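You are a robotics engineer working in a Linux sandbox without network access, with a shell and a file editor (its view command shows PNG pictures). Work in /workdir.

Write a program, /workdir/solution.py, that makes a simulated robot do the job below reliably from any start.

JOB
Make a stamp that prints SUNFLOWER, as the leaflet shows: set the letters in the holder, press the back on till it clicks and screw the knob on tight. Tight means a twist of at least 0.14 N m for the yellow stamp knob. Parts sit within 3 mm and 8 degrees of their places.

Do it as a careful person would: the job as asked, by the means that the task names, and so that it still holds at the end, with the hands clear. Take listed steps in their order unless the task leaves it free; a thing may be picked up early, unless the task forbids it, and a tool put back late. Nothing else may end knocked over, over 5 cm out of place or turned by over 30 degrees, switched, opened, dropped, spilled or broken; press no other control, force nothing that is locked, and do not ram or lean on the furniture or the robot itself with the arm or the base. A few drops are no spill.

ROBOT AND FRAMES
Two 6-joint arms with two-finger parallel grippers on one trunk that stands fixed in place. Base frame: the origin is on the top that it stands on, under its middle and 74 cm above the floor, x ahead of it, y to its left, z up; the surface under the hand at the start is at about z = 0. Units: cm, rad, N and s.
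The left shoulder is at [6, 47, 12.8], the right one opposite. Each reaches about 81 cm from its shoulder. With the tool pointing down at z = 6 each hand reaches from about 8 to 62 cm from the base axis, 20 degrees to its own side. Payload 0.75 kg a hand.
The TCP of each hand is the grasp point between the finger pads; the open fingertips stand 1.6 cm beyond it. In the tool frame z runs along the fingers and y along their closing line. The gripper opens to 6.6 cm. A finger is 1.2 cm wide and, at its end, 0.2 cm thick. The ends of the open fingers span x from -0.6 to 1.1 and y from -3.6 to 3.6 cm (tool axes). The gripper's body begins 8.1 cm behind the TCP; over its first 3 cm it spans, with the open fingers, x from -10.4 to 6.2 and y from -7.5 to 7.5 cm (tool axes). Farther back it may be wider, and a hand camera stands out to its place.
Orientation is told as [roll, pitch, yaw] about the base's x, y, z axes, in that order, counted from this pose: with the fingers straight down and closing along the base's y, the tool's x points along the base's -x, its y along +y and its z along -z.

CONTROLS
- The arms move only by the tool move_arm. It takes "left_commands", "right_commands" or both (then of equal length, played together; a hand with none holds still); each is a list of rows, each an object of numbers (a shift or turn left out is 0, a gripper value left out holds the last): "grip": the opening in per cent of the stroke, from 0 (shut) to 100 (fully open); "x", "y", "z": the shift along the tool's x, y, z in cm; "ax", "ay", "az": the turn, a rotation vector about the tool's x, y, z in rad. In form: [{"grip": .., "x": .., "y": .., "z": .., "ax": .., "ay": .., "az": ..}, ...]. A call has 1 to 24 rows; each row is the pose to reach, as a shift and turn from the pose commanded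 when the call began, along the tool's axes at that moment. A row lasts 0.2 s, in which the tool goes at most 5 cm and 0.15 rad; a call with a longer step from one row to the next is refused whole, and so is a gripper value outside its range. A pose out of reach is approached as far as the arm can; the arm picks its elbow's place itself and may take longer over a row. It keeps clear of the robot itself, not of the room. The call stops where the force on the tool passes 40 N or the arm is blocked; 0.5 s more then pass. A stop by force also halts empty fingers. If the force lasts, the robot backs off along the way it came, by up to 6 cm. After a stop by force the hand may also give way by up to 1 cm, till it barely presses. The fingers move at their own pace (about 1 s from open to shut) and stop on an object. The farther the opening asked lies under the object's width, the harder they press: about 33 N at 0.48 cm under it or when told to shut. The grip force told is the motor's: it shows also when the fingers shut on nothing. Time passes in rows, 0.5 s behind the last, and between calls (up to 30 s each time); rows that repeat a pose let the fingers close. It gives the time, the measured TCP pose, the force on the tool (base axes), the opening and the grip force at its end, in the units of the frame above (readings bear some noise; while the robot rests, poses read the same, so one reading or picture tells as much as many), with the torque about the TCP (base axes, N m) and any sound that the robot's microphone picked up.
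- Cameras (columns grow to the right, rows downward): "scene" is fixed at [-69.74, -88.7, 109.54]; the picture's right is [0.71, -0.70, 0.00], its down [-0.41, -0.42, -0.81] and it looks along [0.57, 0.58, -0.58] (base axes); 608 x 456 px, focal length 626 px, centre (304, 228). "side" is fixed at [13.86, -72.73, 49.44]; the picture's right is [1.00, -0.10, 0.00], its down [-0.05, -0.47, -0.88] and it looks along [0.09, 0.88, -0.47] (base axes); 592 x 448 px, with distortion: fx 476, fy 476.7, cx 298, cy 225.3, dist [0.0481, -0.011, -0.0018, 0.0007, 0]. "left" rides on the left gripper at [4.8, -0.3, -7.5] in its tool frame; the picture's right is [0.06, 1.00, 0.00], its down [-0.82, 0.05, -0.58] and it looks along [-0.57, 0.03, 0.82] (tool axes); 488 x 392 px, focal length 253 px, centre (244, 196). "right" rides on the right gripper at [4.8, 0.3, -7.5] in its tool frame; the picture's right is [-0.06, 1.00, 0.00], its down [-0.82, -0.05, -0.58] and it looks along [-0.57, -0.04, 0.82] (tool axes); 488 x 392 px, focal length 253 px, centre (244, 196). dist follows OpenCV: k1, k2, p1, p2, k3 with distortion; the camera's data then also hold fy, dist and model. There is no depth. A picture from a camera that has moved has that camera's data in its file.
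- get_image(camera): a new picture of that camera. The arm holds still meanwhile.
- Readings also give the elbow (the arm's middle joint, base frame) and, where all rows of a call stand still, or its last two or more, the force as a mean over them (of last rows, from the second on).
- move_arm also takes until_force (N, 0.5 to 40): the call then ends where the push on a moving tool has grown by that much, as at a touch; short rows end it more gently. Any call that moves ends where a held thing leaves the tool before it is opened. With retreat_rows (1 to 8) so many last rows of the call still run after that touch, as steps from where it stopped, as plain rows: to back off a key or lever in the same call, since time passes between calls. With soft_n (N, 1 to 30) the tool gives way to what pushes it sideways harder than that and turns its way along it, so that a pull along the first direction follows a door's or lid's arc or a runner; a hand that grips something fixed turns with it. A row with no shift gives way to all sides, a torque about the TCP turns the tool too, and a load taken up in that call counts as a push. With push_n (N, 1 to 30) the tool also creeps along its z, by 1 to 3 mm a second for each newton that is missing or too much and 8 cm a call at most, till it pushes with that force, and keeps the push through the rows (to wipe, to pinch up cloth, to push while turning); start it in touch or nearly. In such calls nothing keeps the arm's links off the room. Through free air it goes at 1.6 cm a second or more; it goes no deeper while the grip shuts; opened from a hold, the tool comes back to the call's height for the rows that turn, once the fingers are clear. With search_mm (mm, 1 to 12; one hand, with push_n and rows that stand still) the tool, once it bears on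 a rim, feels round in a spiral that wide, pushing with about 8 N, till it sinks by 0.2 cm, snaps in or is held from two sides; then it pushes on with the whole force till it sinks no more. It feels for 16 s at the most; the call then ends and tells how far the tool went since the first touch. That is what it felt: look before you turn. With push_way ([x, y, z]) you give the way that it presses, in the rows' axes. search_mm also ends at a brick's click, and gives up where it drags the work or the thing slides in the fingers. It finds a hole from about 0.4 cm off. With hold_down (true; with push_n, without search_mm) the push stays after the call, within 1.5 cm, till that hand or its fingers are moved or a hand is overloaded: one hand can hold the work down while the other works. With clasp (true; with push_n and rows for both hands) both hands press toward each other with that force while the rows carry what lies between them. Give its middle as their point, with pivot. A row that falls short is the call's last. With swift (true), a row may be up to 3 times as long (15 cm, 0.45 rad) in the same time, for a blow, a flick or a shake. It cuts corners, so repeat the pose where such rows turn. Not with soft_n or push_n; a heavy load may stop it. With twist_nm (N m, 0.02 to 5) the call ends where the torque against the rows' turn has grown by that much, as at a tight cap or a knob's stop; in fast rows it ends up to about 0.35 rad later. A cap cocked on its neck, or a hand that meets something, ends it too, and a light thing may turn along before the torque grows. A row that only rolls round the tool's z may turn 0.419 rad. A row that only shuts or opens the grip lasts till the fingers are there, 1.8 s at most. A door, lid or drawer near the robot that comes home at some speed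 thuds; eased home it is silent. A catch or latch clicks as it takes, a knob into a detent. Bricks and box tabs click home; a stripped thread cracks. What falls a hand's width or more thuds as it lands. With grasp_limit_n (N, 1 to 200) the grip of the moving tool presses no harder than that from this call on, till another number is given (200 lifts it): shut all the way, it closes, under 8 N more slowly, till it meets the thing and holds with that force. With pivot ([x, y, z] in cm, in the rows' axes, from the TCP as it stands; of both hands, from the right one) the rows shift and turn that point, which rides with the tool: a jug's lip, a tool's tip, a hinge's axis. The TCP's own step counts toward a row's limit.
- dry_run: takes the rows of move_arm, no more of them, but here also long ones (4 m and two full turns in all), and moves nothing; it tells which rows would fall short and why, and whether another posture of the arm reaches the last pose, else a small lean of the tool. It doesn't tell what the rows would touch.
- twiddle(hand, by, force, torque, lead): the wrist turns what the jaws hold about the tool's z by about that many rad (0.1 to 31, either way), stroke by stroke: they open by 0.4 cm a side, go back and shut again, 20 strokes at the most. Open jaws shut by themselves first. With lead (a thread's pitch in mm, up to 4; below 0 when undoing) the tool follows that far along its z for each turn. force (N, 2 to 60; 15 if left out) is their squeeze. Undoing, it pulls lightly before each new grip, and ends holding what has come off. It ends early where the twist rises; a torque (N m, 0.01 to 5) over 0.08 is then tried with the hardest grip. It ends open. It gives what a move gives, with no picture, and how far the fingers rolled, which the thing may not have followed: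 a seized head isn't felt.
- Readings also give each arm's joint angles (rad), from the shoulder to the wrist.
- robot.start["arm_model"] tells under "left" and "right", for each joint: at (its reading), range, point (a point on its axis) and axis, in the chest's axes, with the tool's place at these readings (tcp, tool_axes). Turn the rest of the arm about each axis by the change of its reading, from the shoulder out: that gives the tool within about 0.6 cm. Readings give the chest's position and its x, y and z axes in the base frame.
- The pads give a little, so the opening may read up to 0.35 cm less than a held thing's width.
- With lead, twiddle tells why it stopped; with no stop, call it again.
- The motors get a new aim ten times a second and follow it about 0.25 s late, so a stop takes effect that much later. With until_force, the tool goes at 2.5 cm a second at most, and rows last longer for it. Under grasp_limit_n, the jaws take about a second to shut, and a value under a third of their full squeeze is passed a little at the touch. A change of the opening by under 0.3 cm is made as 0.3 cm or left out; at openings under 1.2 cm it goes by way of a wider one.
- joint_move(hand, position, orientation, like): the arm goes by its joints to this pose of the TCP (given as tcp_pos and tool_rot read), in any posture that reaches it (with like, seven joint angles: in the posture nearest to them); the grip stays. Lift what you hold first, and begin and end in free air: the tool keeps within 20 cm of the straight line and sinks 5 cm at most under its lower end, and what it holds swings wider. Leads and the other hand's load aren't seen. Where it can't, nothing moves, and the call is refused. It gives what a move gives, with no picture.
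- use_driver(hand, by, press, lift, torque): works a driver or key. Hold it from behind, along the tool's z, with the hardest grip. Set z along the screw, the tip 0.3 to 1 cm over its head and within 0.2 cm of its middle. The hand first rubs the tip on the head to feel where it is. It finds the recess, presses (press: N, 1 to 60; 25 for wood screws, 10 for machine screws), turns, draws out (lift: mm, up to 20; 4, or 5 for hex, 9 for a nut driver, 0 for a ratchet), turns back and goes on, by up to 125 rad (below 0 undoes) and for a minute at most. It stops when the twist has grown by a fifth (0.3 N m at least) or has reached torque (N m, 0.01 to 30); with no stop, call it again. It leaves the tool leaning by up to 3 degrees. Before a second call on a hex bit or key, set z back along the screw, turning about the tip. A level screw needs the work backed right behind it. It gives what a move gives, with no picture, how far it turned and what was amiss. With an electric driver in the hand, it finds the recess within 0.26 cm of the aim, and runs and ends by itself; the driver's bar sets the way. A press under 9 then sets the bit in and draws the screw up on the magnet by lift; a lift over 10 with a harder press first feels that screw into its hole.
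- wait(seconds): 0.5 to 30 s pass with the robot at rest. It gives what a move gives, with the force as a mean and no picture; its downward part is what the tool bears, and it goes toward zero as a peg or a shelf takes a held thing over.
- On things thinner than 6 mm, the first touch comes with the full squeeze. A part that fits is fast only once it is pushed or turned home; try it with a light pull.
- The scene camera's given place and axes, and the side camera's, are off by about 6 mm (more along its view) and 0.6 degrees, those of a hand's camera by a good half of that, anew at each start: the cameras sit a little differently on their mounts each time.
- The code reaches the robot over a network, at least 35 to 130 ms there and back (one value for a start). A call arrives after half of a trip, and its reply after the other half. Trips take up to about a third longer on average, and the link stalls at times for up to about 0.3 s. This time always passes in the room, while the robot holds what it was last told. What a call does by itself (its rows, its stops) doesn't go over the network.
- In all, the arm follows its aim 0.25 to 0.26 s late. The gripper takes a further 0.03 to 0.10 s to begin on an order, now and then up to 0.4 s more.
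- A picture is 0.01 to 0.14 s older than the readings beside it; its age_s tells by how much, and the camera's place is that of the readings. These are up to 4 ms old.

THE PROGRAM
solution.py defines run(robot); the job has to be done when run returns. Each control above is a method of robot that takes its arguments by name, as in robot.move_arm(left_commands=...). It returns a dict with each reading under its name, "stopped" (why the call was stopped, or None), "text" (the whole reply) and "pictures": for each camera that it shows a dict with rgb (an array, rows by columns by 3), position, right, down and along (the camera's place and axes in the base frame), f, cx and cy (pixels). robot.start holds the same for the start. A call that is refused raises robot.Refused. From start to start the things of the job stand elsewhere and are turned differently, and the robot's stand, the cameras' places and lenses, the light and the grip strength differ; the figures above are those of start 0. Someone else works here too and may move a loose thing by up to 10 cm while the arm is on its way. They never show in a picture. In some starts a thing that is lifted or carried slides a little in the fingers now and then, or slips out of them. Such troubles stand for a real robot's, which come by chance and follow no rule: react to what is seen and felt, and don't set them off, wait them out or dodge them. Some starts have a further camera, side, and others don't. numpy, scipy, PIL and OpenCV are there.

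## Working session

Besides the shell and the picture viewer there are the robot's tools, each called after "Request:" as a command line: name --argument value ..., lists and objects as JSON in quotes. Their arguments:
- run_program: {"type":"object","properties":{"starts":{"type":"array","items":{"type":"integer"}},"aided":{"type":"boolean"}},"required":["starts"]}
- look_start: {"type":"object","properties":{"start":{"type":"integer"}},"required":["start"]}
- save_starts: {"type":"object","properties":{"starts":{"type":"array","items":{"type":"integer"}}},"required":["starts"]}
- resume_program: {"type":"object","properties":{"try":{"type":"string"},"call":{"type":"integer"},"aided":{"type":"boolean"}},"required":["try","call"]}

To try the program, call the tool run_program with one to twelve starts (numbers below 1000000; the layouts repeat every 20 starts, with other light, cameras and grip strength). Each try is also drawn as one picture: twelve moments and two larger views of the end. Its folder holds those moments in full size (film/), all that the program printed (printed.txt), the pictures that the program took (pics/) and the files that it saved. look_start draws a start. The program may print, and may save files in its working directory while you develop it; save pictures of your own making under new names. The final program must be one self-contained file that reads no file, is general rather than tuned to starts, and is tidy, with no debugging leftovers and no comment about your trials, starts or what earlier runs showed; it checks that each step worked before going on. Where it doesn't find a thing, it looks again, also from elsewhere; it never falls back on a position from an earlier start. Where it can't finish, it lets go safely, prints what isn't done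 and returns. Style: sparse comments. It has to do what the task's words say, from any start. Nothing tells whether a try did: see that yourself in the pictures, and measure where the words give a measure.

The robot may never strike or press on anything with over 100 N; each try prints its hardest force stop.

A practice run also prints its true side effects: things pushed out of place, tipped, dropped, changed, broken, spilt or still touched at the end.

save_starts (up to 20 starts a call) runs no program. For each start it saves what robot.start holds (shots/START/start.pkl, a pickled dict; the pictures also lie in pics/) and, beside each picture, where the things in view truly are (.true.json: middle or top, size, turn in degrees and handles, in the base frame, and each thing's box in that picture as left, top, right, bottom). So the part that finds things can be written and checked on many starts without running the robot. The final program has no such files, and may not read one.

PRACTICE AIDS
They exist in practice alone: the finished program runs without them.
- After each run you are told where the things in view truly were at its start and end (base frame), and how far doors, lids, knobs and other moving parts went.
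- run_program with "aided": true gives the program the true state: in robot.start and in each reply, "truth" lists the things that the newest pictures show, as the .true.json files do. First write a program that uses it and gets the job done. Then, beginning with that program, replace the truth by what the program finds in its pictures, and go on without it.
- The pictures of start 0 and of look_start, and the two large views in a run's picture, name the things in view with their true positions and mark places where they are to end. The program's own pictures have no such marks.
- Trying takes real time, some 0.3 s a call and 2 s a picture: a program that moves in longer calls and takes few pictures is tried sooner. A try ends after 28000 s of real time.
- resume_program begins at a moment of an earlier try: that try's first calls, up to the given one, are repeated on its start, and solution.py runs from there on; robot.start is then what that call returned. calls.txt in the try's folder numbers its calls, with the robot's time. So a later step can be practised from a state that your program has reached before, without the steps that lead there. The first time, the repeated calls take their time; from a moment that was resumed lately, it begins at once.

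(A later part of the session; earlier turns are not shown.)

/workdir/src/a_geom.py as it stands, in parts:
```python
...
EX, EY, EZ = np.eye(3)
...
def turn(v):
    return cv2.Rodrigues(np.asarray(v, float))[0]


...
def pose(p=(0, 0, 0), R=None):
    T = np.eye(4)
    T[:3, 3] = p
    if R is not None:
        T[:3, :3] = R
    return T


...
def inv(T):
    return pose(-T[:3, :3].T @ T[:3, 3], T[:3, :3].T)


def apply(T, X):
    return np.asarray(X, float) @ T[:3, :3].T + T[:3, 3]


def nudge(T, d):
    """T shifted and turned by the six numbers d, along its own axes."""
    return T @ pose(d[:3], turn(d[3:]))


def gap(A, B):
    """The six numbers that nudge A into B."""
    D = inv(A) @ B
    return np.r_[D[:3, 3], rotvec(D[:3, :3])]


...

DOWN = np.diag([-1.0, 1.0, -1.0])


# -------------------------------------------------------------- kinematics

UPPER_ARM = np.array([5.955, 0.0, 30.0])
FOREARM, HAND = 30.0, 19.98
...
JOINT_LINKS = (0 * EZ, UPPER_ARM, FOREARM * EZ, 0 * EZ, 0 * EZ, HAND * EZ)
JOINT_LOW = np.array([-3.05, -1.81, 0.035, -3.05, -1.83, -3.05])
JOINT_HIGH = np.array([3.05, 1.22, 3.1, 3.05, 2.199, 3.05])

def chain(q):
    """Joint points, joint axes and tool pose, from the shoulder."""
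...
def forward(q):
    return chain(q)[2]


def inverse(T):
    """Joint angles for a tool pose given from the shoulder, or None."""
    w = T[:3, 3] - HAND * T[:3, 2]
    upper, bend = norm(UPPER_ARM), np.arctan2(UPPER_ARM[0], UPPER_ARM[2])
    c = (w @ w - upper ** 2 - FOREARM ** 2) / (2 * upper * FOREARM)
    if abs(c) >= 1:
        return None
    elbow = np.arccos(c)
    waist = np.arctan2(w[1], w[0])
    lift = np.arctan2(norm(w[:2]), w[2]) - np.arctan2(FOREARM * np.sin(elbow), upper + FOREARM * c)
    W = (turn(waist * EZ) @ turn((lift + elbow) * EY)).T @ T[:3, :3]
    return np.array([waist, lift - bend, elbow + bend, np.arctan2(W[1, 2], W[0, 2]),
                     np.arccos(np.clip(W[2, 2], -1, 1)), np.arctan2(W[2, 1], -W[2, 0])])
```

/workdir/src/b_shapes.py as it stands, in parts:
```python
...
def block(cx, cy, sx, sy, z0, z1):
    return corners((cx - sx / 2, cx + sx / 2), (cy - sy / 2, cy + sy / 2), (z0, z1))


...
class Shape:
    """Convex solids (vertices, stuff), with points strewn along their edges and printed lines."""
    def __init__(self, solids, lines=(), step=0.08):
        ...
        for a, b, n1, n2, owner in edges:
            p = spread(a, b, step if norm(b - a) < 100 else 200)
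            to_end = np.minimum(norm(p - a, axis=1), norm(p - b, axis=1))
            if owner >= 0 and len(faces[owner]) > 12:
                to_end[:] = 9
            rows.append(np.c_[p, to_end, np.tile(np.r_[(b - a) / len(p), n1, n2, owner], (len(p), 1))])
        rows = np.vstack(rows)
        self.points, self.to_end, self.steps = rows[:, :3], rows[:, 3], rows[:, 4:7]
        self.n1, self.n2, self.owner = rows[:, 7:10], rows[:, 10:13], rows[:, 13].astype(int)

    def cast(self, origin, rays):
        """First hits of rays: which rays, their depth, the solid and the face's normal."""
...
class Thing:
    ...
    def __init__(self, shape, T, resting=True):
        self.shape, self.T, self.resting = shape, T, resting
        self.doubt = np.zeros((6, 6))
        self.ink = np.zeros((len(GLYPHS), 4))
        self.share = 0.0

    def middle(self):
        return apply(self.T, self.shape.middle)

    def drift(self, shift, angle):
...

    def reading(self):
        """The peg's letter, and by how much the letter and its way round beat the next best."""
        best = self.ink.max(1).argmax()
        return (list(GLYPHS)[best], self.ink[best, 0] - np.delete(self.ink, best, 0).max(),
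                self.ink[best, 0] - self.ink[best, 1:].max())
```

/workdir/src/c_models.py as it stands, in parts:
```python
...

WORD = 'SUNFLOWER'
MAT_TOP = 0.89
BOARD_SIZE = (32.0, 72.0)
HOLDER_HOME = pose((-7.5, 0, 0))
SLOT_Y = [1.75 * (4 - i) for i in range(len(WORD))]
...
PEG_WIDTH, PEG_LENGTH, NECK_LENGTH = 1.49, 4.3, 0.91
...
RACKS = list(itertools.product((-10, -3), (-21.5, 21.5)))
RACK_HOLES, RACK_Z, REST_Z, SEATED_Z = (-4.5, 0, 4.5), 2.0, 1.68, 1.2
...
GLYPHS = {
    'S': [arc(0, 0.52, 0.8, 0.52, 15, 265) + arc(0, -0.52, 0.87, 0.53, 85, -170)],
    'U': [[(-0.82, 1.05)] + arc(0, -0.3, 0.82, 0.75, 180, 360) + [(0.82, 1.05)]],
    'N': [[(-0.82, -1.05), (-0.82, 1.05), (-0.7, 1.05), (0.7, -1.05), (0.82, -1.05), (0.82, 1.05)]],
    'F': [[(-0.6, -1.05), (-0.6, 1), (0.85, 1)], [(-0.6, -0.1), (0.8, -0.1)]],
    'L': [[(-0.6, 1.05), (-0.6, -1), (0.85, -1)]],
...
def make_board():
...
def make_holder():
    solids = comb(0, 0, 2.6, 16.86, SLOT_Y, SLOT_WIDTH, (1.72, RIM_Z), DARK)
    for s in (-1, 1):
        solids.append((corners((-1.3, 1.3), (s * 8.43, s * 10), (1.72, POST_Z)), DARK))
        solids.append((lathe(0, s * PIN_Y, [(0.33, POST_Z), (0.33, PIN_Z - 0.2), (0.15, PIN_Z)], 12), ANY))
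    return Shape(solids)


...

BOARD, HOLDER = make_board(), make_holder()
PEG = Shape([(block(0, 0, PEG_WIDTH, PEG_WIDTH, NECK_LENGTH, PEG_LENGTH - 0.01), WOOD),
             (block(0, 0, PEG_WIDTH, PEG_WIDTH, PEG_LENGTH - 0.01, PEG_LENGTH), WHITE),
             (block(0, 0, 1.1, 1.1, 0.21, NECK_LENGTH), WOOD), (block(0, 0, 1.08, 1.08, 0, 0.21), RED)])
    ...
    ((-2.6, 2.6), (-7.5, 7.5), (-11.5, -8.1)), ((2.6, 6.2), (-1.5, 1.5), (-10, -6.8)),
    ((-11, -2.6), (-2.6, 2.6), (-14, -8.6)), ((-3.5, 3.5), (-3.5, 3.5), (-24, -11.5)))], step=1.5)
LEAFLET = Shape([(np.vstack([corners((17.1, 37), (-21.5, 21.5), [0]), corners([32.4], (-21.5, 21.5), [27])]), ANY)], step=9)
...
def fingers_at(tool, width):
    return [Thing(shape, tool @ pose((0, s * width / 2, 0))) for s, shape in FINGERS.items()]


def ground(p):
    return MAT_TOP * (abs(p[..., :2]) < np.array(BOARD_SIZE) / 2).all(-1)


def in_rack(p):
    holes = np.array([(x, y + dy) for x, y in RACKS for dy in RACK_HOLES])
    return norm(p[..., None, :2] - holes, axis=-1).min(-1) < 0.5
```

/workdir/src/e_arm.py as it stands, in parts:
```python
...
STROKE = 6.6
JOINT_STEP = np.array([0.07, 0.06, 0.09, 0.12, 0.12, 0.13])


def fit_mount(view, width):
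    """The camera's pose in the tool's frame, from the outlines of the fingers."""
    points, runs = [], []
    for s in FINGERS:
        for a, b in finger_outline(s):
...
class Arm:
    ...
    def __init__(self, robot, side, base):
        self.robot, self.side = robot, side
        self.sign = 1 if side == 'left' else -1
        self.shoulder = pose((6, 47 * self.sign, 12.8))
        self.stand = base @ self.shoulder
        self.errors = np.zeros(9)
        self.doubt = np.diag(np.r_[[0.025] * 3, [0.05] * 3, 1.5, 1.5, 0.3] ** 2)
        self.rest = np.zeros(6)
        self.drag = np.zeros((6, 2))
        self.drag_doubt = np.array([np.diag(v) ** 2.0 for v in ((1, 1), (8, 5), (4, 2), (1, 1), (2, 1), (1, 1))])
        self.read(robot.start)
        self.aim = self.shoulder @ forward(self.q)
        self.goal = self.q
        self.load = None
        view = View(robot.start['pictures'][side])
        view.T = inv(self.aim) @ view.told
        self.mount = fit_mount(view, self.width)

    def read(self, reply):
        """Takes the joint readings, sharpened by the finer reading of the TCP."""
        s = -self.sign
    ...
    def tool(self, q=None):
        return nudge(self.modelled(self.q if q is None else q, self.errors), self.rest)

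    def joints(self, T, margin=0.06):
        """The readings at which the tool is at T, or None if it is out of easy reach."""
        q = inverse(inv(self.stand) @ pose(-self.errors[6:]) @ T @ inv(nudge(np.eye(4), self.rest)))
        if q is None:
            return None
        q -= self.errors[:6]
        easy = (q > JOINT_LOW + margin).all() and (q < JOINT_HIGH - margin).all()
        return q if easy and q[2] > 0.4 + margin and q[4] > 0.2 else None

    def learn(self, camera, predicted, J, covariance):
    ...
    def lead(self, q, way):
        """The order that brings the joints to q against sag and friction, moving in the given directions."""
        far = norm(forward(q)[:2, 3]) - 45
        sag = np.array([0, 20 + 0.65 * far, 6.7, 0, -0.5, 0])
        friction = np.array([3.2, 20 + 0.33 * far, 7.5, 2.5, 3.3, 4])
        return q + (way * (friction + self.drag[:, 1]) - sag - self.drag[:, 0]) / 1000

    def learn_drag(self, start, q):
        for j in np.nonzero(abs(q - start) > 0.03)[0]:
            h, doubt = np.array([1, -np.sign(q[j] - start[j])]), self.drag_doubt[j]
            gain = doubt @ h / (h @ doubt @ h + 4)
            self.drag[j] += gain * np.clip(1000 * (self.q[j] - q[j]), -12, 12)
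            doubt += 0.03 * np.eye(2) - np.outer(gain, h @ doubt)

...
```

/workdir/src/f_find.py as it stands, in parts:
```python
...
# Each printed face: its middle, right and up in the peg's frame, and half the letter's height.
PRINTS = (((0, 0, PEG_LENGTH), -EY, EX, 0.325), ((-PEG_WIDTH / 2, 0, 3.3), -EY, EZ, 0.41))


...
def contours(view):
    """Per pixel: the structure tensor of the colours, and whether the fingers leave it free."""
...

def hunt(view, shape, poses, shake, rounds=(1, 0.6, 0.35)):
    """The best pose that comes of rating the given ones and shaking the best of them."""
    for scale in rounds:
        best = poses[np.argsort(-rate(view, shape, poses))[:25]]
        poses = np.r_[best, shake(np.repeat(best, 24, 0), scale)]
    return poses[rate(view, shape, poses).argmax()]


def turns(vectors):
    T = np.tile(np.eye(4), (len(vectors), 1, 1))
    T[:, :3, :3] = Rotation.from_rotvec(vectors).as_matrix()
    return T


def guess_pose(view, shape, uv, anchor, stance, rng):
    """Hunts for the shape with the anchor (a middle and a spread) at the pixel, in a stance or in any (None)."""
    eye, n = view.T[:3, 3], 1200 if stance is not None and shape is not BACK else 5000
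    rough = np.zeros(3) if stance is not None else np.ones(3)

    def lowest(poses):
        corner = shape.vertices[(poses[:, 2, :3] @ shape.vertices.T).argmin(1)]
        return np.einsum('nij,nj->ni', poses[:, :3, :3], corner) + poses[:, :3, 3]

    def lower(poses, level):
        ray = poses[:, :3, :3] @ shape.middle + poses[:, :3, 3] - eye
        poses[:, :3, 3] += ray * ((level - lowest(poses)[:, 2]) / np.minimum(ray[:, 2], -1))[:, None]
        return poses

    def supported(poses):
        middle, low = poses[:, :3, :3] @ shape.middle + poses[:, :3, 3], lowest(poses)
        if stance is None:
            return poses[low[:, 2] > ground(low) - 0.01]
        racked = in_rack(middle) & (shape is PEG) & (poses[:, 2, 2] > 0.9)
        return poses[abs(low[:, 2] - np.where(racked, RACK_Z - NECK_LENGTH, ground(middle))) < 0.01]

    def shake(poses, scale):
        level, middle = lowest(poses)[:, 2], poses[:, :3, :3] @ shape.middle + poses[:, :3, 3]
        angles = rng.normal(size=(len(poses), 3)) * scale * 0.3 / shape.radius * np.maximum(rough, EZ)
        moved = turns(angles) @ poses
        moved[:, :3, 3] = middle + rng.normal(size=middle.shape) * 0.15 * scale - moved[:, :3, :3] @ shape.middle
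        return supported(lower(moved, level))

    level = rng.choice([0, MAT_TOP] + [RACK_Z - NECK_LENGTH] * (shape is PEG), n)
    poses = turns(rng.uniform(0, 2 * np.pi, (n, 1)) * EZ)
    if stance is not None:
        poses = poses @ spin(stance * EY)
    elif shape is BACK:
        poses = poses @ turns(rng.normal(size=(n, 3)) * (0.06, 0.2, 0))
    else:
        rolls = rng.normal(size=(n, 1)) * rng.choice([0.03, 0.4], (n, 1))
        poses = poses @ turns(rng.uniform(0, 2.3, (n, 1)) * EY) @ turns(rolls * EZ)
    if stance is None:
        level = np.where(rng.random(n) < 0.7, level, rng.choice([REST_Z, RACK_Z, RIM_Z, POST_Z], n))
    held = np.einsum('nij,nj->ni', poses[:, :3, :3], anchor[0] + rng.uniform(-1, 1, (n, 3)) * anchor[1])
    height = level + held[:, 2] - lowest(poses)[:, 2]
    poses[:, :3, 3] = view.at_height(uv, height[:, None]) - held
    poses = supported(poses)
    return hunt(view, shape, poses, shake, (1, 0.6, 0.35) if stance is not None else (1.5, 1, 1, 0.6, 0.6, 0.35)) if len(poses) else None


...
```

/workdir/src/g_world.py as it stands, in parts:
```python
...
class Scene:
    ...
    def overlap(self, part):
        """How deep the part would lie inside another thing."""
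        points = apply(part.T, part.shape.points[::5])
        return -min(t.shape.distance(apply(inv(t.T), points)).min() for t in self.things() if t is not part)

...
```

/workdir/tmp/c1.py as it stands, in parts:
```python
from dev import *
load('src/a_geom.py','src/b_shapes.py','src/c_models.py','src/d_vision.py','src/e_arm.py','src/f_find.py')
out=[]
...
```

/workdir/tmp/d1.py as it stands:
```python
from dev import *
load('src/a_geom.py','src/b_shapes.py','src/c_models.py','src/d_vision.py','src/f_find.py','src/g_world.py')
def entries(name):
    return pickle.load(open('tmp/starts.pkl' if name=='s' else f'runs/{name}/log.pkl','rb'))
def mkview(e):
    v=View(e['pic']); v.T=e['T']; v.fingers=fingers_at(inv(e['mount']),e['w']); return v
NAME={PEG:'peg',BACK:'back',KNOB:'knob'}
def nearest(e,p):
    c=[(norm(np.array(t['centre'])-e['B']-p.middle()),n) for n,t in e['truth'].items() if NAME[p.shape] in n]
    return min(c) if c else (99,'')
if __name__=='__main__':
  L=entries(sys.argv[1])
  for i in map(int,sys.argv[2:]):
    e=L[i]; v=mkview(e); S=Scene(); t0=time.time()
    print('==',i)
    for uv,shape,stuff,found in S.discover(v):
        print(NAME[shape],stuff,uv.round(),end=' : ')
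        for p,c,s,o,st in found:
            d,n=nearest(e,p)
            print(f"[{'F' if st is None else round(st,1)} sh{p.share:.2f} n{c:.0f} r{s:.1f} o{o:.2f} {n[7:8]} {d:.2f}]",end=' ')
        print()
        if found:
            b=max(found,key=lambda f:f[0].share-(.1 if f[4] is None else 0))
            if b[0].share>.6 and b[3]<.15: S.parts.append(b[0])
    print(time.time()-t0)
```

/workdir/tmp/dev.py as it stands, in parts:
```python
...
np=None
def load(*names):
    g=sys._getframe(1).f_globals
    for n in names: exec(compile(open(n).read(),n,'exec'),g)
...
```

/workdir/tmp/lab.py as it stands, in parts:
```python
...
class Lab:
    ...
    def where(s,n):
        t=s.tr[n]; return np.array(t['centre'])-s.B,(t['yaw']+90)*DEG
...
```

```bash
cd /workdir; for r in 014_start0 015_start0 016_start0; do echo "## $r"; sed -n '/^def run/,$p' runs/$r/solution.py | cut -c1-260 | head -50; cat runs/$r/printed.txt | cut -c1-200 | tail -32; done; grep -n -i snap runs/013_start0/texts.txt | cut -c1-400
```

```text
## 014_start0
def run(robot):
    def show(t,r):
        print(t,r['time'],r['left_tcp_pos'],r['left_tool_rot'],r['left_ft_force'],r['left_ft_torque'],r['left_width'],r['left_joint angles'][-1],' | '.join(l for l in r['text'].split('\n') if not l.startswith(('left_','right_','chest','time'))),flush=True)
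    show('start',robot.start)
    for i in range(3):
        r=robot.twiddle(hand='left',by=31,force=15,torque=.2,lead=1.25); show('tw',r)
        if r['stopped']: break
    r=robot.get_image(camera='left'); print([t for t in (r['truth']['things'] if isinstance(r['truth'],dict) else r['truth']) if 'knob' in t['name'] or 'back' in t['name']])
start 108.9 [29.03, 2.48, 10.06] [0.059, 0.007, -1.098] [0.5, 0.8, 11.4] [0.03, 0.27, 0.03] 3.01 0.03 left joints allow a turn about the tool's z of: [2.967, -2.967]
tw 154.5 [29.25, 2.26, 12.36] [0.07, -0.018, -0.543] [-0.6, 0.4, -0.7] [-0.01, -0.01, -0.01] 0.0 0.581 fingers rolled: 2.618 | strokes: 2 | stopped: the grip shut on nothing
[{'name': 'stamp back', 'centre': [29.0, 3.1, 6.6], 'size': [20.0, 2.6, 2.1], 'yaw': -90.0, 'tilt': 0, 'foot_top_z': [5.6, 7.7]}, {'name': 'yellow stamp knob', 'centre': [29.0, 3.1, 9.1], 'size': [3.2
## 015_start0
def run(robot):
    def show(t,r):
        print(t,r['time'],r['left_tcp_pos'],r['left_ft_force'],r['left_ft_torque'],r['left_width'],r['left_finger_force'],r['left_joint angles'][-1],' | '.join(l for l in r['text'].split('\n') if not l.startswith(('left','right_','chest','time'))),flush=True)
    def knob():
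        r=robot.get_image(camera='side'); print([(t['centre'],t['yaw'],t['tilt']) for t in (r['truth']['things'] if isinstance(r['truth'],dict) else r['truth']) if 'knob' in t['name']])
    def roll(by,step,dz=0,**k):
        n=int(np.ceil(abs(by)/step)); return robot.move_arm(left_commands=[dict(az=by*(i+1)/n,z=dz*(i+1)/n) for i in range(n)],**k)
    show('start',robot.start); knob(); r=robot.start
    for i in range(8):
        by=2.8-abs(r['left_joint angles'][-1])*np.sign(i==0)+2.8*(i>0)
        r=roll(by,.25,.13*by/6.28,twist_nm=.08); show('roll',r); knob()
        if r['stopped']: break
        r=robot.move_arm(left_commands=[dict(grip=62)]); r=roll(-5.6,.4); show('back',r)
        r=robot.move_arm(left_commands=[dict(grip=0)],grasp_limit_n=15); show('grip',r)
    r=robot.move_arm(left_commands=[dict(grip=62)]); show('open',r); r=roll(-2 if r['left_joint angles'][-1]*np.sign(by)!=99 else 0,.4); show('back',r); knob()
    r=robot.move_arm(left_commands=[dict(grip=0)],grasp_limit_n=200); show('grip',r)
    for i in range(30):
        r=roll(.01 if i<10 else .05,.05); show('step',r)
        if i%5==4: knob()
        if 'crack' in r['text']: break
start 108.9 [29.03, 2.48, 10.06] [0.5, 0.8, 11.4] [0.03, 0.27, 0.03] 3.01 32.7 0.03 
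[([29.0, 3.0, 9.1], -153.0, 0)]
Traceback (most recent call last):
  File "solution.py", line 11, in run
    by=2.8-abs(r['left_joint angles'][-1])*np.sign(i==0)+2.8*(i>0)
                                           ~~~~~~~^^^^^^
numpy._core._exceptions._UFuncNoLoopError: ufunc 'sign' did not contain a loop with signature matching types <class 'numpy.dtypes.BoolDType'> -> None
## 016_start0
def run(robot):
    def show(t,r):
        print(t,r['time'],r['left_tcp_pos'],r['left_ft_force'],r['left_ft_torque'],r['left_width'],r['left_finger_force'],r['left_joint angles'][-1],' | '.join(l for l in r['text'].split('\n') if not l.startswith(('left','right_','chest','time'))),flush=True)
    def knob():
        r=robot.get_image(camera='side'); print([(t['centre'],t['yaw'],t['tilt']) for t in (r['truth']['things'] if isinstance(r['truth'],dict) else r['truth']) if 'knob' in t['name']])
    def roll(by,step,dz=0,**k):
        n=int(np.ceil(abs(by)/step)); return robot.move_arm(left_commands=[dict(az=by*(i+1)/n,z=dz*(i+1)/n) for i in range(n)],**k)
    show('start',robot.start); knob(); r=robot.start
    for i in range(8):
        by=5.6 if i else 2.8
        r=roll(by,.25,.13*by/6.28,twist_nm=.08); show('roll',r); knob()
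        if r['stopped']: break
        r=robot.move_arm(left_commands=[dict(grip=62)]); r=roll(-5.6,.4); show('back',r)
        r=robot.move_arm(left_commands=[dict(grip=0)],grasp_limit_n=15); show('grip',r)
    r=robot.move_arm(left_commands=[dict(grip=62)]); show('open',r); r=roll(-2 if r['left_joint angles'][-1]*np.sign(by)!=99 else 0,.4); show('back',r); knob()
    r=robot.move_arm(left_commands=[dict(grip=0)],grasp_limit_n=200); show('grip',r)
    for i in range(30):
        r=roll(.01 if i<10 else .05,.05); show('step',r)
        if i%5==4: knob()
        if 'crack' in r['text']: break
step 216.8 [29.08, 2.52, 8.29] [-1.0, 2.4, -0.1] [-0.02, -0.05, 0.21] 2.71 33.4 3.03 
[([29.0, 3.1, 8.6], -142.0, 0)]
step 217.7 [29.09, 2.51, 8.28] [0.8, -1.7, -0.4] [0.11, 0.05, 0.22] 2.71 32.8 3.019 
step 218.5 [29.09, 2.5, 8.27] [0.5, -1.7, -0.8] [0.13, 0.09, 0.24] 2.71 32.9 3.007 
step 219.2 [29.09, 2.49, 8.26] [-0.4, -2.5, 1.0] [0.09, 0.04, 0.22] 2.71 32.4 2.998 
step 220.0 [29.1, 2.5, 8.26] [-1.0, 0.3, 0.7] [-0.04, -0.14, 0.24] 2.71 33.4 2.986 
step 220.8 [29.09, 2.5, 8.26] [0.5, -2.6, 1.4] [0.03, 0.09, 0.27] 2.71 33.3 2.983 
[([29.1, 3.1, 8.5], -145.0, 0)]
step 221.7 [29.09, 2.5, 8.26] [0.2, -1.5, -0.8] [0.01, -0.11, 0.25] 2.71 33.2 2.929 
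step 222.5 [29.1, 2.5, 8.26] [0.3, -2.3, 0.3] [0.04, -0.09, 0.25] 2.71 33.5 2.883 
step 223.3 [29.1, 2.5, 8.27] [-2.1, -0.2, 0.8] [-0.11, -0.08, 0.27] 2.71 33.3 2.834 
step 224.1 [29.1, 2.5, 8.27] [0.6, -3.1, 0.2] [0.11, -0.05, 0.49] 2.71 33.1 2.798 
step 224.8 [29.05, 2.47, 8.28] [-1.6, -3.8, -0.5] [0.01, -0.01, 0.49] 2.69 32.5 2.747 
[([29.0, 3.1, 8.6], -154.0, 0)]
step 225.7 [29.03, 2.48, 8.3] [-0.5, 0.5, 0.1] [-0.12, -0.05, 0.49] 2.69 33.0 2.704 
step 226.5 [29.03, 2.55, 8.28] [-2.8, 1.8, -0.3] [-0.07, -0.06, 0.56] 2.69 33.1 2.653 
step 227.3 [29.1, 2.56, 8.25] [0.6, -1.6, -0.2] [0.09, 0.07, 0.59] 2.69 33.5 2.604 
step 228.3 [29.15, 2.6, 8.25] [-1.5, 0.6, 0.2] [0.11, 0.05, 0.6] 2.69 32.5 2.557 
step 229.1 [29.19, 2.62, 8.24] [-1.9, 3.9, 0.3] [-0.06, -0.1, 0.61] 2.69 32.4 2.501 
[([29.2, 3.1, 8.6], -154.0, 2)]
step 230.0 [29.2, 2.65, 8.25] [-0.1, 0.0, 0.5] [0.07, 0.09, 0.61] 2.69 32.9 2.457 
step 231.0 [29.22, 2.65, 8.25] [-0.4, 1.0, -0.4] [-0.01, -0.07, 0.52] 2.69 32.8 2.4 
step 231.8 [29.22, 2.65, 8.25] [-0.8, 3.0, 0.5] [-0.08, -0.11, 0.48] 2.69 32.8 2.349 
step 232.6 [29.23, 2.61, 8.25] [-0.8, -1.5, 2.0] [0.12, 0.05, 0.6] 2.69 33.2 2.302 
step 233.5 [29.24, 2.65, 8.26] [-0.5, 1.3, -0.2] [0.05, 0.02, 0.71] 2.69 32.8 2.26 
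[([29.2, 3.0, 8.6], -154.0, 2)]
step 234.4 [29.27, 2.68, 8.27] [-2.5, 3.7, -0.4] [-0.13, -0.16, 0.65] 2.69 32.8 2.21 
step 235.3 [29.28, 2.68, 8.27] [0.1, -0.3, 0.3] [0.1, 0.01, 0.63] 2.69 32.8 2.155 
step 236.0 [29.29, 2.68, 8.27] [-1.0, 3.4, -0.9] [-0.14, -0.16, 0.51] 2.69 32.9 2.101 
step 236.8 [29.3, 2.66, 8.28] [-1.1, -0.1, 1.0] [0.11, 0.02, 0.51] 2.69 32.7 2.056 
step 237.6 [29.29, 2.64, 8.28] [-0.2, 2.0, 0.4] [-0.1, -0.1, 0.61] 2.67 33.1 2.011 
[([29.3, 3.0, 8.6], -154.0, 2)]
38:38 move_arm {'push_n': 26, 'push_way': [0.3524909105910491, 0.045075216153114966, 0.9347290424713691]} time: 58.0 | heard: snap
```

```bash
cd /workdir; head -46 runs/016_start0/printed.txt | cut -c1-260; grep -h "stopped" runs/0*/texts.txt | sed 's/.*stopped/stopped/' | cut -c1-200 | sort | uniq -c | sort -rn | head -20
```

```text
start 108.9 [29.03, 2.48, 10.06] [0.5, 0.8, 11.4] [0.03, 0.27, 0.03] 3.01 32.7 0.03 
[([29.0, 3.0, 9.1], -153.0, 0)]
roll 114.0 [29.15, 2.52, 9.98] [-1.1, 3.0, 10.3] [-0.03, 0.07, 0.05] 3.01 32.9 -2.752 
[([29.2, 3.0, 9.1], 47.0, 1)]
back 118.8 [28.95, 2.48, 9.34] [-0.4, 0.9, 0.8] [0.06, 0.04, 0.03] 4.12 0.0 2.822 
grip 120.4 [28.97, 2.43, 9.32] [0.7, -1.5, 5.9] [0.05, 0.23, -0.03] 2.88 13.5 2.833 
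roll 128.0 [29.11, 2.4, 9.24] [0.1, -1.1, -0.1] [-0.05, -0.06, 0.02] 2.83 15.0 -2.752 
[([29.0, 3.0, 9.2], 88.0, 1)]
back 132.6 [29.0, 2.45, 9.17] [-0.8, 0.4, 0.6] [0.03, 0.04, 0.05] 4.12 0.0 2.822 
grip 134.2 [28.97, 2.5, 9.05] [0.3, 0.1, 3.9] [0.06, 0.13, -0.04] 2.83 12.8 2.833 
roll 142.6 [29.14, 2.47, 8.99] [0.5, 0.2, 0.4] [-0.06, -0.13, 0.0] 2.78 15.3 -2.759 
[([29.1, 3.0, 9.0], 129.0, 1)]
back 147.1 [29.0, 2.45, 8.98] [-1.0, 0.5, 0.3] [0.03, 0.04, 0.04] 4.07 0.0 2.82 
grip 148.7 [29.01, 2.41, 8.97] [0.7, -1.5, 4.5] [0.07, 0.14, -0.02] 2.83 12.7 2.834 
roll 157.5 [29.14, 2.46, 8.85] [1.1, -0.1, 1.0] [-0.1, -0.04, 0.08] 2.76 15.3 -2.751 
[([29.0, 3.0, 9.0], 170.0, 1)]
back 162.1 [29.01, 2.49, 8.79] [0.4, -1.2, 1.1] [0.09, 0.05, 0.02] 4.07 0.0 2.829 
grip 163.4 [28.98, 2.44, 8.76] [1.1, -1.8, 5.7] [0.1, 0.01, 0.01] 2.81 12.6 2.834 
roll 171.0 [29.1, 2.5, 8.68] [-0.2, -0.2, 0.3] [0.07, -0.13, -0.01] 2.76 15.6 -2.756 
[([29.0, 3.0, 8.8], -150.0, 1)]
back 175.5 [28.93, 2.52, 8.57] [-0.5, 2.4, 0.1] [-0.03, 0.01, -0.03] 4.07 0.0 2.82 
grip 177.1 [28.92, 2.52, 8.56] [0.0, 1.3, -0.1] [-0.02, 0.0, -0.04] 2.76 12.2 2.833 
roll 185.9 [29.09, 2.51, 8.49] [0.4, -0.4, 0.1] [0.01, -0.09, 0.02] 2.74 15.8 -2.759 
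[([29.1, 3.0, 8.8], -108.0, 1)]
back 190.4 [29.0, 2.56, 8.44] [-0.3, -0.5, -0.1] [0.05, 0.09, 0.02] 4.14 0.0 2.824 
grip 191.8 [29.0, 2.53, 8.44] [-1.1, 1.3, 0.5] [-0.02, -0.05, -0.06] 2.76 12.9 2.833 
roll 201.0 [29.14, 2.51, 8.36] [0.5, 0.5, 0.1] [-0.04, -0.07, 0.02] 2.69 15.1 -2.758 
[([29.1, 3.0, 8.7], -67.0, 1)]
back 205.4 [28.98, 2.46, 8.32] [1.4, -1.4, -0.1] [0.04, 0.04, 0.01] 4.09 0.2 2.822 
grip 207.0 [28.99, 2.44, 8.31] [-0.5, 1.4, 1.1] [-0.01, 0.0, 0.0] 2.74 13.5 2.831 
roll 209.3 [29.04, 2.52, 8.3] [0.3, -0.2, 0.3] [-0.03, -0.04, -0.18] 2.74 12.8 1.609 stopped in row 7 (left hand): the torque grew by the amount asked; the commanded pose is now the measured one
[([29.1, 3.0, 8.6], -140.0, 1)]
open 210.4 [29.04, 2.52, 8.3] [0.3, -0.7, 0.6] [0.06, 0.04, -0.03] 4.14 0.1 1.621 
back 211.8 [29.05, 2.48, 8.29] [0.4, -1.9, 1.2] [0.07, -0.01, 0.01] 4.14 0.1 3.053 
[([29.0, 3.0, 8.5], -141.0, 0)]
grip 212.9 [29.06, 2.43, 8.25] [0.4, -2.4, 4.4] [0.1, -0.02, -0.03] 2.71 32.7 3.06 
step 213.7 [29.06, 2.49, 8.26] [0.5, 1.0, -0.4] [-0.08, -0.07, 0.04] 2.71 32.9 3.053 
step 214.5 [29.07, 2.5, 8.26] [0.0, -0.6, 0.5] [0.05, 0.03, 0.08] 2.71 33.2 3.051 
step 215.2 [29.07, 2.5, 8.26] [-0.7, 0.6, 0.2] [-0.06, -0.14, 0.15] 2.71 32.5 3.047 
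step 216.0 [29.08, 2.5, 8.26] [-0.2, -0.9, 0.5] [0.12, 0.04, 0.21] 2.71 33.1 3.035 
step 216.8 [29.08, 2.52, 8.29] [-1.0, 2.4, -0.1] [-0.02, -0.05, 0.21] 2.71 33.4 3.03 
[([29.0, 3.1, 8.6], -142.0, 0)]
step 217.7 [29.09, 2.51, 8.28] [0.8, -1.7, -0.4] [0.11, 0.05, 0.22] 2.71 32.8 3.019 
step 218.5 [29.09, 2.5, 8.27] [0.5, -1.7, -0.8] [0.13, 0.09, 0.24] 2.71 32.9 3.007 
step 219.2 [29.09, 2.49, 8.26] [-0.4, -2.5, 1.0] [0.09, 0.04, 0.22] 2.71 32.4 2.998 
step 220.0 [29.1, 2.5, 8.26] [-1.0, 0.3, 0.7] [-0.04, -0.14, 0.24] 2.71 33.4 2.986 
      3 stopped in row 3 (right hand): it sank and bears again, or is held from two sides; the commanded pose is now the measured one
      1 stopped: the jaws are shut, and hold nothing
      1 stopped: the grip shut on nothing
      1 stopped in row 7 (right hand): the held thing left the tool; the commanded pose is now the measured one
```

```bash
cd /workdir; mkdir -p old; cp -r src old/src1; python - <<'E'
def sub(f,a,b):
    s=open(f).read(); assert s.count(a)==1,(f,a,s.count(a)); open(f,'w').write(s.replace(a,b))
f='src/a_geom.py'
sub(f,'''def gap(A, B):''','''def turns(vectors):
    T = np.tile(np.eye(4), (len(vectors), 1, 1))
    T[:, :3, :3] = Rotation.from_rotvec(vectors).as_matrix()
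    return T


def nudges(d):
    T = turns(d[:, 3:])
    T[:, :3, 3] = d[:, :3]
    return T


def adjoint(T):
    """Takes nudges along the axes of T to the frame in which T is given."""
    R = T[:3, :3]
    return np.block([[R, np.cross(T[:3, 3], R.T).T], [0 * R, R]])


def gap(A, B):''')
sub(f,'''DOWN = np.diag([-1.0, 1.0, -1.0])
''','''DOWN = np.diag([-1.0, 1.0, -1.0])


def tool_at(p, yaw, tilt=0):
    return pose(p, turn(yaw * EZ) @ DOWN @ turn(tilt * EY))
''')
s=open(f).read(); i=s.index('def inverse(T)')
s=s[:i]+'''def inverse(T):
    """Joint angles for many tool poses given from the shoulder; the elbow is straight where they are too far."""
    w = T[:, :3, 3] - HAND * T[:, :3, 2]
    upper, bend = norm(UPPER_ARM), np.arctan2(UPPER_ARM[0], UPPER_ARM[2])
    elbow = np.arccos(np.clip(((w * w).sum(1) - upper ** 2 - FOREARM ** 2) / (2 * upper * FOREARM), -1, 1))
    waist = np.arctan2(w[:, 1], w[:, 0])
    lift = (np.arctan2(norm(w[:, :2], axis=1), w[:, 2])
            - np.arctan2(FOREARM * np.sin(elbow), upper + FOREARM * np.cos(elbow)))
    W = turns(np.outer(-lift - elbow, EY)) @ turns(np.outer(-waist, EZ)) @ T
    return np.c_[waist, lift - bend, elbow + bend, np.arctan2(W[:, 1, 2], W[:, 0, 2]),
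                 np.arccos(np.clip(W[:, 2, 2], -1, 1)), np.arctan2(W[:, 2, 1], -W[:, 2, 0])]
'''
s=s.replace('''JOINT_LOW = np.array([-3.05, -1.81, 0.035, -3.05, -1.83, -3.05])
JOINT_HIGH = np.array([3.05, 1.22, 3.1, 3.05, 2.199, 3.05])''','''JOINT_LOW = np.array([-1.34, -1.81, 0.4, -3.05, 0.15, -3.05])
JOINT_HIGH = np.array([1.34, 1.22, 3.1, 3.05, 2.0, 3.05])''')
open(f,'w').write(s)
f='src/b_shapes.py'
sub(f,'''        self.n1, self.n2, self.owner = rows[:, 7:10], rows[:, 10:13], rows[:, 13].astype(int)
''','''        self.n1, self.n2, self.owner = rows[:, 7:10], rows[:, 10:13], rows[:, 13].astype(int)
        self.frame = np.r_[self.vertices, self.points[::int(0.3 / step) + 1]]
''')
sub(f,'''        self.share = 0.0

    def middle(self):
        return apply(self.T, self.shape.middle)
''','''        self.nearest, self.inspections, self.fitted = np.inf, 0, False

    def middle(self):
        return apply(self.T, self.shape.middle)

    def heights(self):
        return apply(self.T, self.shape.vertices)[:, 2]

    def distance(self, other):
        """A lower bound of the distance from another thing, negative where they overlap."""
        apart = norm(self.middle() - other.middle()) - self.shape.radius - other.shape.radius
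        if apart > 3:
            return apart
        D = inv(other.T) @ self.T
        return min(other.shape.distance(apply(D, self.shape.frame)).min(),
                   self.shape.distance(apply(inv(D), other.shape.vertices)).min())
''')
s=open(f).read(); i=s.index('    def reading(self)')
s=s[:i]+'''    def lead(self, letter):
        """By how much the peg's print suits this letter better than any other."""
        i = list(GLYPHS).index(letter)
        return self.ink[i].max() - np.delete(self.ink, i, 0).max()

    def reads(self, letter):
        """Whether the peg surely bears the letter, with its frame the right way round."""
        ink = self.ink[list(GLYPHS).index(letter)]
        others = ink[1::2] if letter in HALF_TURN_ALIKE else ink[1:]
        return self.lead(letter) > SURE and ink[0] - others.max() > SURE
'''
open(f,'w').write(s)
f='src/c_models.py'
sub(f,"WORD = 'SUNFLOWER'\n","WORD, HALF_TURN_ALIKE = 'SUNFLOWER', 'SNO'\nSURE = 4.0\n")
sub(f,"((-11, -2.6), (-2.6, 2.6), (-14, -8.6))","((-11, -2.6), (-2.6, 2.6), (-14, -8.3))")
sub(f,"BOARD, HOLDER = make_board(), make_holder()\n","BOARD, HOLDER = make_board(), make_holder()\nFITTINGS = Shape(BOARD.solids[3:], step=1)\n")
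s=open(f).read(); i=s.index('def in_rack')
s=s[:i]+'''def peg_footing(p):
    """The height at which an upright peg stands at these places."""
    def near(holes):
        return norm(p[..., None, :2] - np.array(holes), axis=-1).min(-1) < 0.5

    return np.select([near([(x, y + dy) for x, y in RACKS for dy in RACK_HOLES]),
                      near([(HOLDER_HOME[0, 3], y) for y in SLOT_Y])], [RACK_Z - NECK_LENGTH, SEATED_Z], ground(p))
'''
open(f,'w').write(s)
f='src/f_find.py'
sub(f,'''PRINTS = (((0, 0, PEG_LENGTH), -EY, EX, 0.325), ((-PEG_WIDTH / 2, 0, 3.3), -EY, EZ, 0.41))''','''PRINTS = (((0, 0, PEG_LENGTH), -EY, EX, 0.325),
          ((-PEG_WIDTH / 2, 0, 3.3), -EY, EZ, 0.41), ((PEG_WIDTH / 2, 0, 3.3), EY, EZ, 0.41))''')
sub(f,'''def turns(vectors):
    T = np.tile(np.eye(4), (len(vectors), 1, 1))
    T[:, :3, :3] = Rotation.from_rotvec(vectors).as_matrix()
    return T


''','')
sub(f,'''        racked = in_rack(middle) & (shape is PEG) & (poses[:, 2, 2] > 0.9)
        return poses[abs(low[:, 2] - np.where(racked, RACK_Z - NECK_LENGTH, ground(middle))) < 0.01]''','''        return poses[abs(low[:, 2] - (peg_footing if upright_peg else ground)(middle)) < 0.01]''')
sub(f,'''    rough = np.zeros(3) if stance is not None else np.ones(3)
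''','''    rough, upright_peg = np.full(3, stance is None), shape is PEG and stance == 0
''')
sub(f,'''[RACK_Z - NECK_LENGTH] * (shape is PEG), n)''','''[RACK_Z - NECK_LENGTH, SEATED_Z] * upright_peg, n)''')
sub(f,'''    return hunt(view, shape, poses, shake, (1, 0.6, 0.35) if stance is not None else (1.5, 1, 1, 0.6, 0.6, 0.35)) if len(poses) else None''','''    rounds = (1, 0.6, 0.35) if stance is not None else (1.5, 1, 1, 0.6, 0.6, 0.35)
    return hunt(view, shape, poses, shake, rounds) if len(poses) else None''')
sub(f,'''def hunt(view, shape, poses, shake, rounds=(1, 0.6, 0.35)):''','''def hunt(view, shape, poses, shake, rounds):''')
f='src/e_arm.py'
sub(f,'''    def joints(self, T, margin=0.06):
        """The readings at which the tool is at T, or None if it is out of easy reach."""
        q = inverse(inv(self.stand) @ pose(-self.errors[6:]) @ T @ inv(nudge(np.eye(4), self.rest)))
        if q is None:
            return None
        q -= self.errors[:6]
        easy = (q > JOINT_LOW + margin).all() and (q < JOINT_HIGH - margin).all()
        return q if easy and q[2] > 0.4 + margin and q[4] > 0.2 else None
''','''    def solve(self, poses):
        """The readings at which the tool is at the poses, and how far these are inside the joints' ranges."""
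        q = inverse(inv(self.stand) @ pose(-self.errors[6:]) @ poses @ inv(nudge(np.eye(4), self.rest)))
        q -= self.errors[:6]
        return q, (np.minimum(q - JOINT_LOW, JOINT_HIGH - q) * [3, 1, 1, 1, 1, 1]).min(1)

    def joints(self, T):
        q, slack = self.solve(T[None])
        if slack[0] < 0:
            raise Setback('a pose is out of reach')
        return q[0]
''')
s=open(f).read()
i=s.index('    def learn_drag'); 
s=s[:i]+'''    def learn_drag(self, before, q):
        for j in np.nonzero(abs(q - before) > 0.02)[0]:
            h, doubt = np.array([1, -np.sign(q[j] - before[j])]), self.drag_doubt[j]
            gain = doubt @ h / (h @ doubt @ h + 4)
            self.drag[j] += gain * np.clip(1000 * (self.q[j] - q[j]), -12, 12)
            doubt += 0.03 * np.eye(2) - np.outer(gain, h @ doubt)

    def play(self, poses, grip=None, **options):
        """One call through poses given as the robot reads them. Returns why it stopped, if it did."""
        rows = [dict(zip(('x', 'y', 'z', 'ax', 'ay', 'az'), gap(self.aim, T).tolist())) for T in poses]
        if grip is not None:
            rows[0]['grip'] = float(np.clip(100 * grip / STROKE, 0, 100))
        self.read(self.robot.move_arm(**{self.side + '_commands': rows}, **options))
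        halted = self.reply['stopped'] or 'commanded pose is now' in self.reply['text']
        self.aim = self.shoulder @ forward(self.q) if halted else poses[-1]
        self.synced &= not halted
        return self.reply['stopped']

    def order(self, orders, grip=None):
        poses, last = [], self.aim
        for q in orders:
            T = self.shoulder @ forward(q)
            d = gap(last, T)
            n = int(max(norm(d[:3]) / 4.8, norm(d[3:]) / 0.145)) + 1
            poses += [nudge(last, d * (i + 1) / n) for i in range(n)]
            last = T
        for i in range(0, len(poses), 24):
            if self.play(poses[i:i + 24], grip):
                raise Setback(self.reply['stopped'])

    def follow(self, path, grip=None, hold=0, extra=0):
        """Moves through joint readings, leading each joint by its friction."""
        orders, last = [], self.q
        for q in path:
            way = np.clip((q - last) / 0.0015, -1, 1)
            if not orders and len(path) > 1:
                orders.append(self.lead(last, way))
            orders.append(self.lead(q, way) + extra)
            last = np.where(abs(way) == 1, q, last)
        self.order(orders + orders[-1:] * hold, grip)

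    def sync(self):
        """Rises a little by an absolute order, after which the commanded pose is known exactly."""
        self.aim = self.shoulder @ forward(self.lead(self.q, 0))
        self.aim[2, 3] += 0.5
        angles = Rotation.from_matrix(self.aim[:3, :3] @ DOWN).as_euler('xyz')
        self.read(self.robot.joint_move(hand=self.side, position=self.aim[:3, 3].tolist(), orientation=angles.tolist()))
        self.synced = True

    def swing(self, path, grip=None):
        before = self.q if len(path) < 5 else path[-5]
        self.follow(path, grip)
        self.learn_drag(before, path[-1])

    def line(self, *goals, step=1.5, hold=0):
        start, path = self.tool(), []
        for T in goals:
            d = gap(start, T)
            n = int(max(norm(d[:3]) / step, norm(d[3:]) / 0.1)) + 1
            path += [self.joints(nudge(start, d * t)) for t in eased(n)]
            start = T
        self.follow(path, hold=hold)

    def settle(self, T, across=0.06, upward=0.15, tries=4):
        q, extra = self.joints(T), np.zeros(6)
        for _ in range(tries):
            miss = T[:3, 3] - self.tool()[:3, 3]
            if norm(miss[:2]) < across and abs(miss[2]) < upward:
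                break
            wanted = q - self.q
            self.follow([q], extra=extra * (extra * wanted > 0))
            extra = np.clip(0.6 * (q - self.q), -0.005, 0.005) * (wanted * (q - self.q) > 0) * [0, 1, 1, 0, 0, 0]

    def shut(self, force=200):
        self.play([self.aim], 0, grasp_limit_n=force)

    def open(self, width):
        for _ in range(3):
            self.play([self.aim], width)
            if self.width > width - 0.3:
                return
        raise Setback('the fingers do not open')

    def wrench(self):
        return np.r_[self.reply[self.side + '_ft_force'], self.reply[self.side + '_ft_torque']]

    def bear(self, force):
        """Changes the order so that the tool presses straight down with about that force."""
        points, axes, T = chain(self.q)
        J = np.c_[np.cross(axes, T[:3, 3] - points) / 100, axes]
        excess = J @ (self.wrench() - np.r_[force * EZ, 0 * EZ])
        ordered = inverse((inv(self.shoulder) @ self.aim)[None])[0]
        self.order([ordered + np.clip(excess / JOINT_STIFFNESS, -0.02, 0.02)] * 3)

    def roll(self, angle, sink=0, step=0.4, **options):
        n = int(abs(angle) / step) + 1
        return self.play([nudge(self.aim, np.r_[0, 0, sink, 0, 0, angle] * (i + 1) / n) for i in range(n)], **options)


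def eased(n):
    """Fractions of a way in about n steps, the first and last ones shorter."""
    steps = np.r_[0.5, np.ones(n - 1), 0.5, 0.25] if n > 1 else np.array([2.0, 1.0])
    return np.cumsum(steps) / steps.sum()
'''
s=s.replace('''JOINT_STEP = np.array([0.07, 0.06, 0.09, 0.12, 0.12, 0.13])
''','''JOINT_STEP = np.array([0.07, 0.06, 0.09, 0.12, 0.12, 0.13])
JOINT_STIFFNESS = np.array([340, 340, 340, 150, 150, 150])


class Setback(Exception):
    """A step went wrong; another attempt may put it right."""
''')
s=s.replace('''        self.goal = self.q
        self.load = None
        view''','''        self.synced = False
        self.load = self.grip = None
        view''')
s=s.replace('''        self.mount = fit_mount(view, self.width)
''','''        self.mount = fit_mount(view, self.width)
        view.fingers = fingers_at(inv(self.mount), STROKE)
        self.lens, self.window = view, contours(view)[..., 3].copy()
''')
open(f,'w').write(s)
E
grep -n "load(" tmp/d1.py; python - <<'E'
import pickle,numpy as np
exec(open('/workdir/src/a_geom.py').read())
L=pickle.load(open('/workdir/runs/004_start14/log.pkl','rb')); S=pose((6,-47,12.8))
X=[];Y=[]
for e in L:
    if 'aim' not in e: continue
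    r=e['rep']; q=e['q']; qa=inverse((inv(S)@e['aim'])[None])[0]; P,A,T=chain(q)
    F=np.array(r['right_ft_force']); M=np.array(r['right_ft_torque'])
    tau=(A*(np.cross((T[:3,3]-P)/100,F)+M)).sum(1)
    print(((q-qa)*1000).round(1),tau.round(2),F)
E
```

```text
2:load('src/a_geom.py','src/b_shapes.py','src/c_models.py','src/d_vision.py','src/f_find.py','src/g_world.py')
4:    return pickle.load(open('tmp/starts.pkl' if name=='s' else f'runs/{name}/log.pkl','rb'))
[  5.6 -14.6  -6.4 -13.5   3.7  11.3] [-0.05 -0.72 -0.51 -0.02  0.03  0.01] [0.2 0.2 1.9]
[ -3.3 -15.   -2.9  -5.8   1.9   2.5] [-0.34 -0.33 -0.07 -0.17  0.09 -0.02] [ 0.6 -0.8  0.9]
[  2.8 -14.   -5.   -5.8   3.4   9. ] [ 0.08 -0.64 -0.61  0.08 -0.07  0.03] [0.1 0.9 1.6]
[  2.9 -15.6  -2.4  -5.7  -0.    6.5] [ 0.08 -0.93 -1.24  0.03 -0.38 -0.01] [0.8 2.2 1.9]
[  1.7 -20.8  -6.4 -11.2   9.3   6.5] [-0.46 -6.12 -3.3  -0.16  0.4  -0.05] [ 0.6 -1.7 15.6]
[  0.1 -33.   -6.   -6.4  15.8   1.4] [ 0.05 -7.91 -2.82  0.08  1.51 -0.06] [-2.6 -5.9 21.5]
[ -4.1 -43.2  -9.5  -5.7  28.6  -3.6] [ -0.09 -11.26  -2.25   0.15   3.35  -0.05] [ -5.8 -13.8  32.2]
[ -3.6 -54.9 -11.3  -4.7  39.3  -3.4] [ 0.22 -0.08  0.43  0.08  0.25  0.01] [-1.2 -1.3  0.4]
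[ -0.8 -63.6 -15.4 -12.9  44.1   1. ] [-0.33 -0.68 -0.13 -0.12  0.26 -0.01] [ 0.4 -1.1  2.1]
[ -5.  -26.8  -6.5  -7.1  43.4 -10. ] [ 0.37  1.23  0.75  0.09 -0.07 -0.02] [-0.8  0.3 -3.2]
[ -5.  -24.2  -7.4   0.3  35.1  -7.7] [ 0.35  0.81  0.53  0.14 -0.03 -0.01] [-0.8  0.2 -2.1]
[-10.6 -26.4  -9.2   2.1  33.3 -11.6] [ 0.13  1.14  0.77  0.08 -0.02  0.02] [-0.4  0.  -2.9]
[ -8.8 -29.3  -4.4   2.1  33.1 -13.2] [-0.33  0.86  0.76 -0.12  0.07  0.01] [ 0.4 -1.  -2.2]
```

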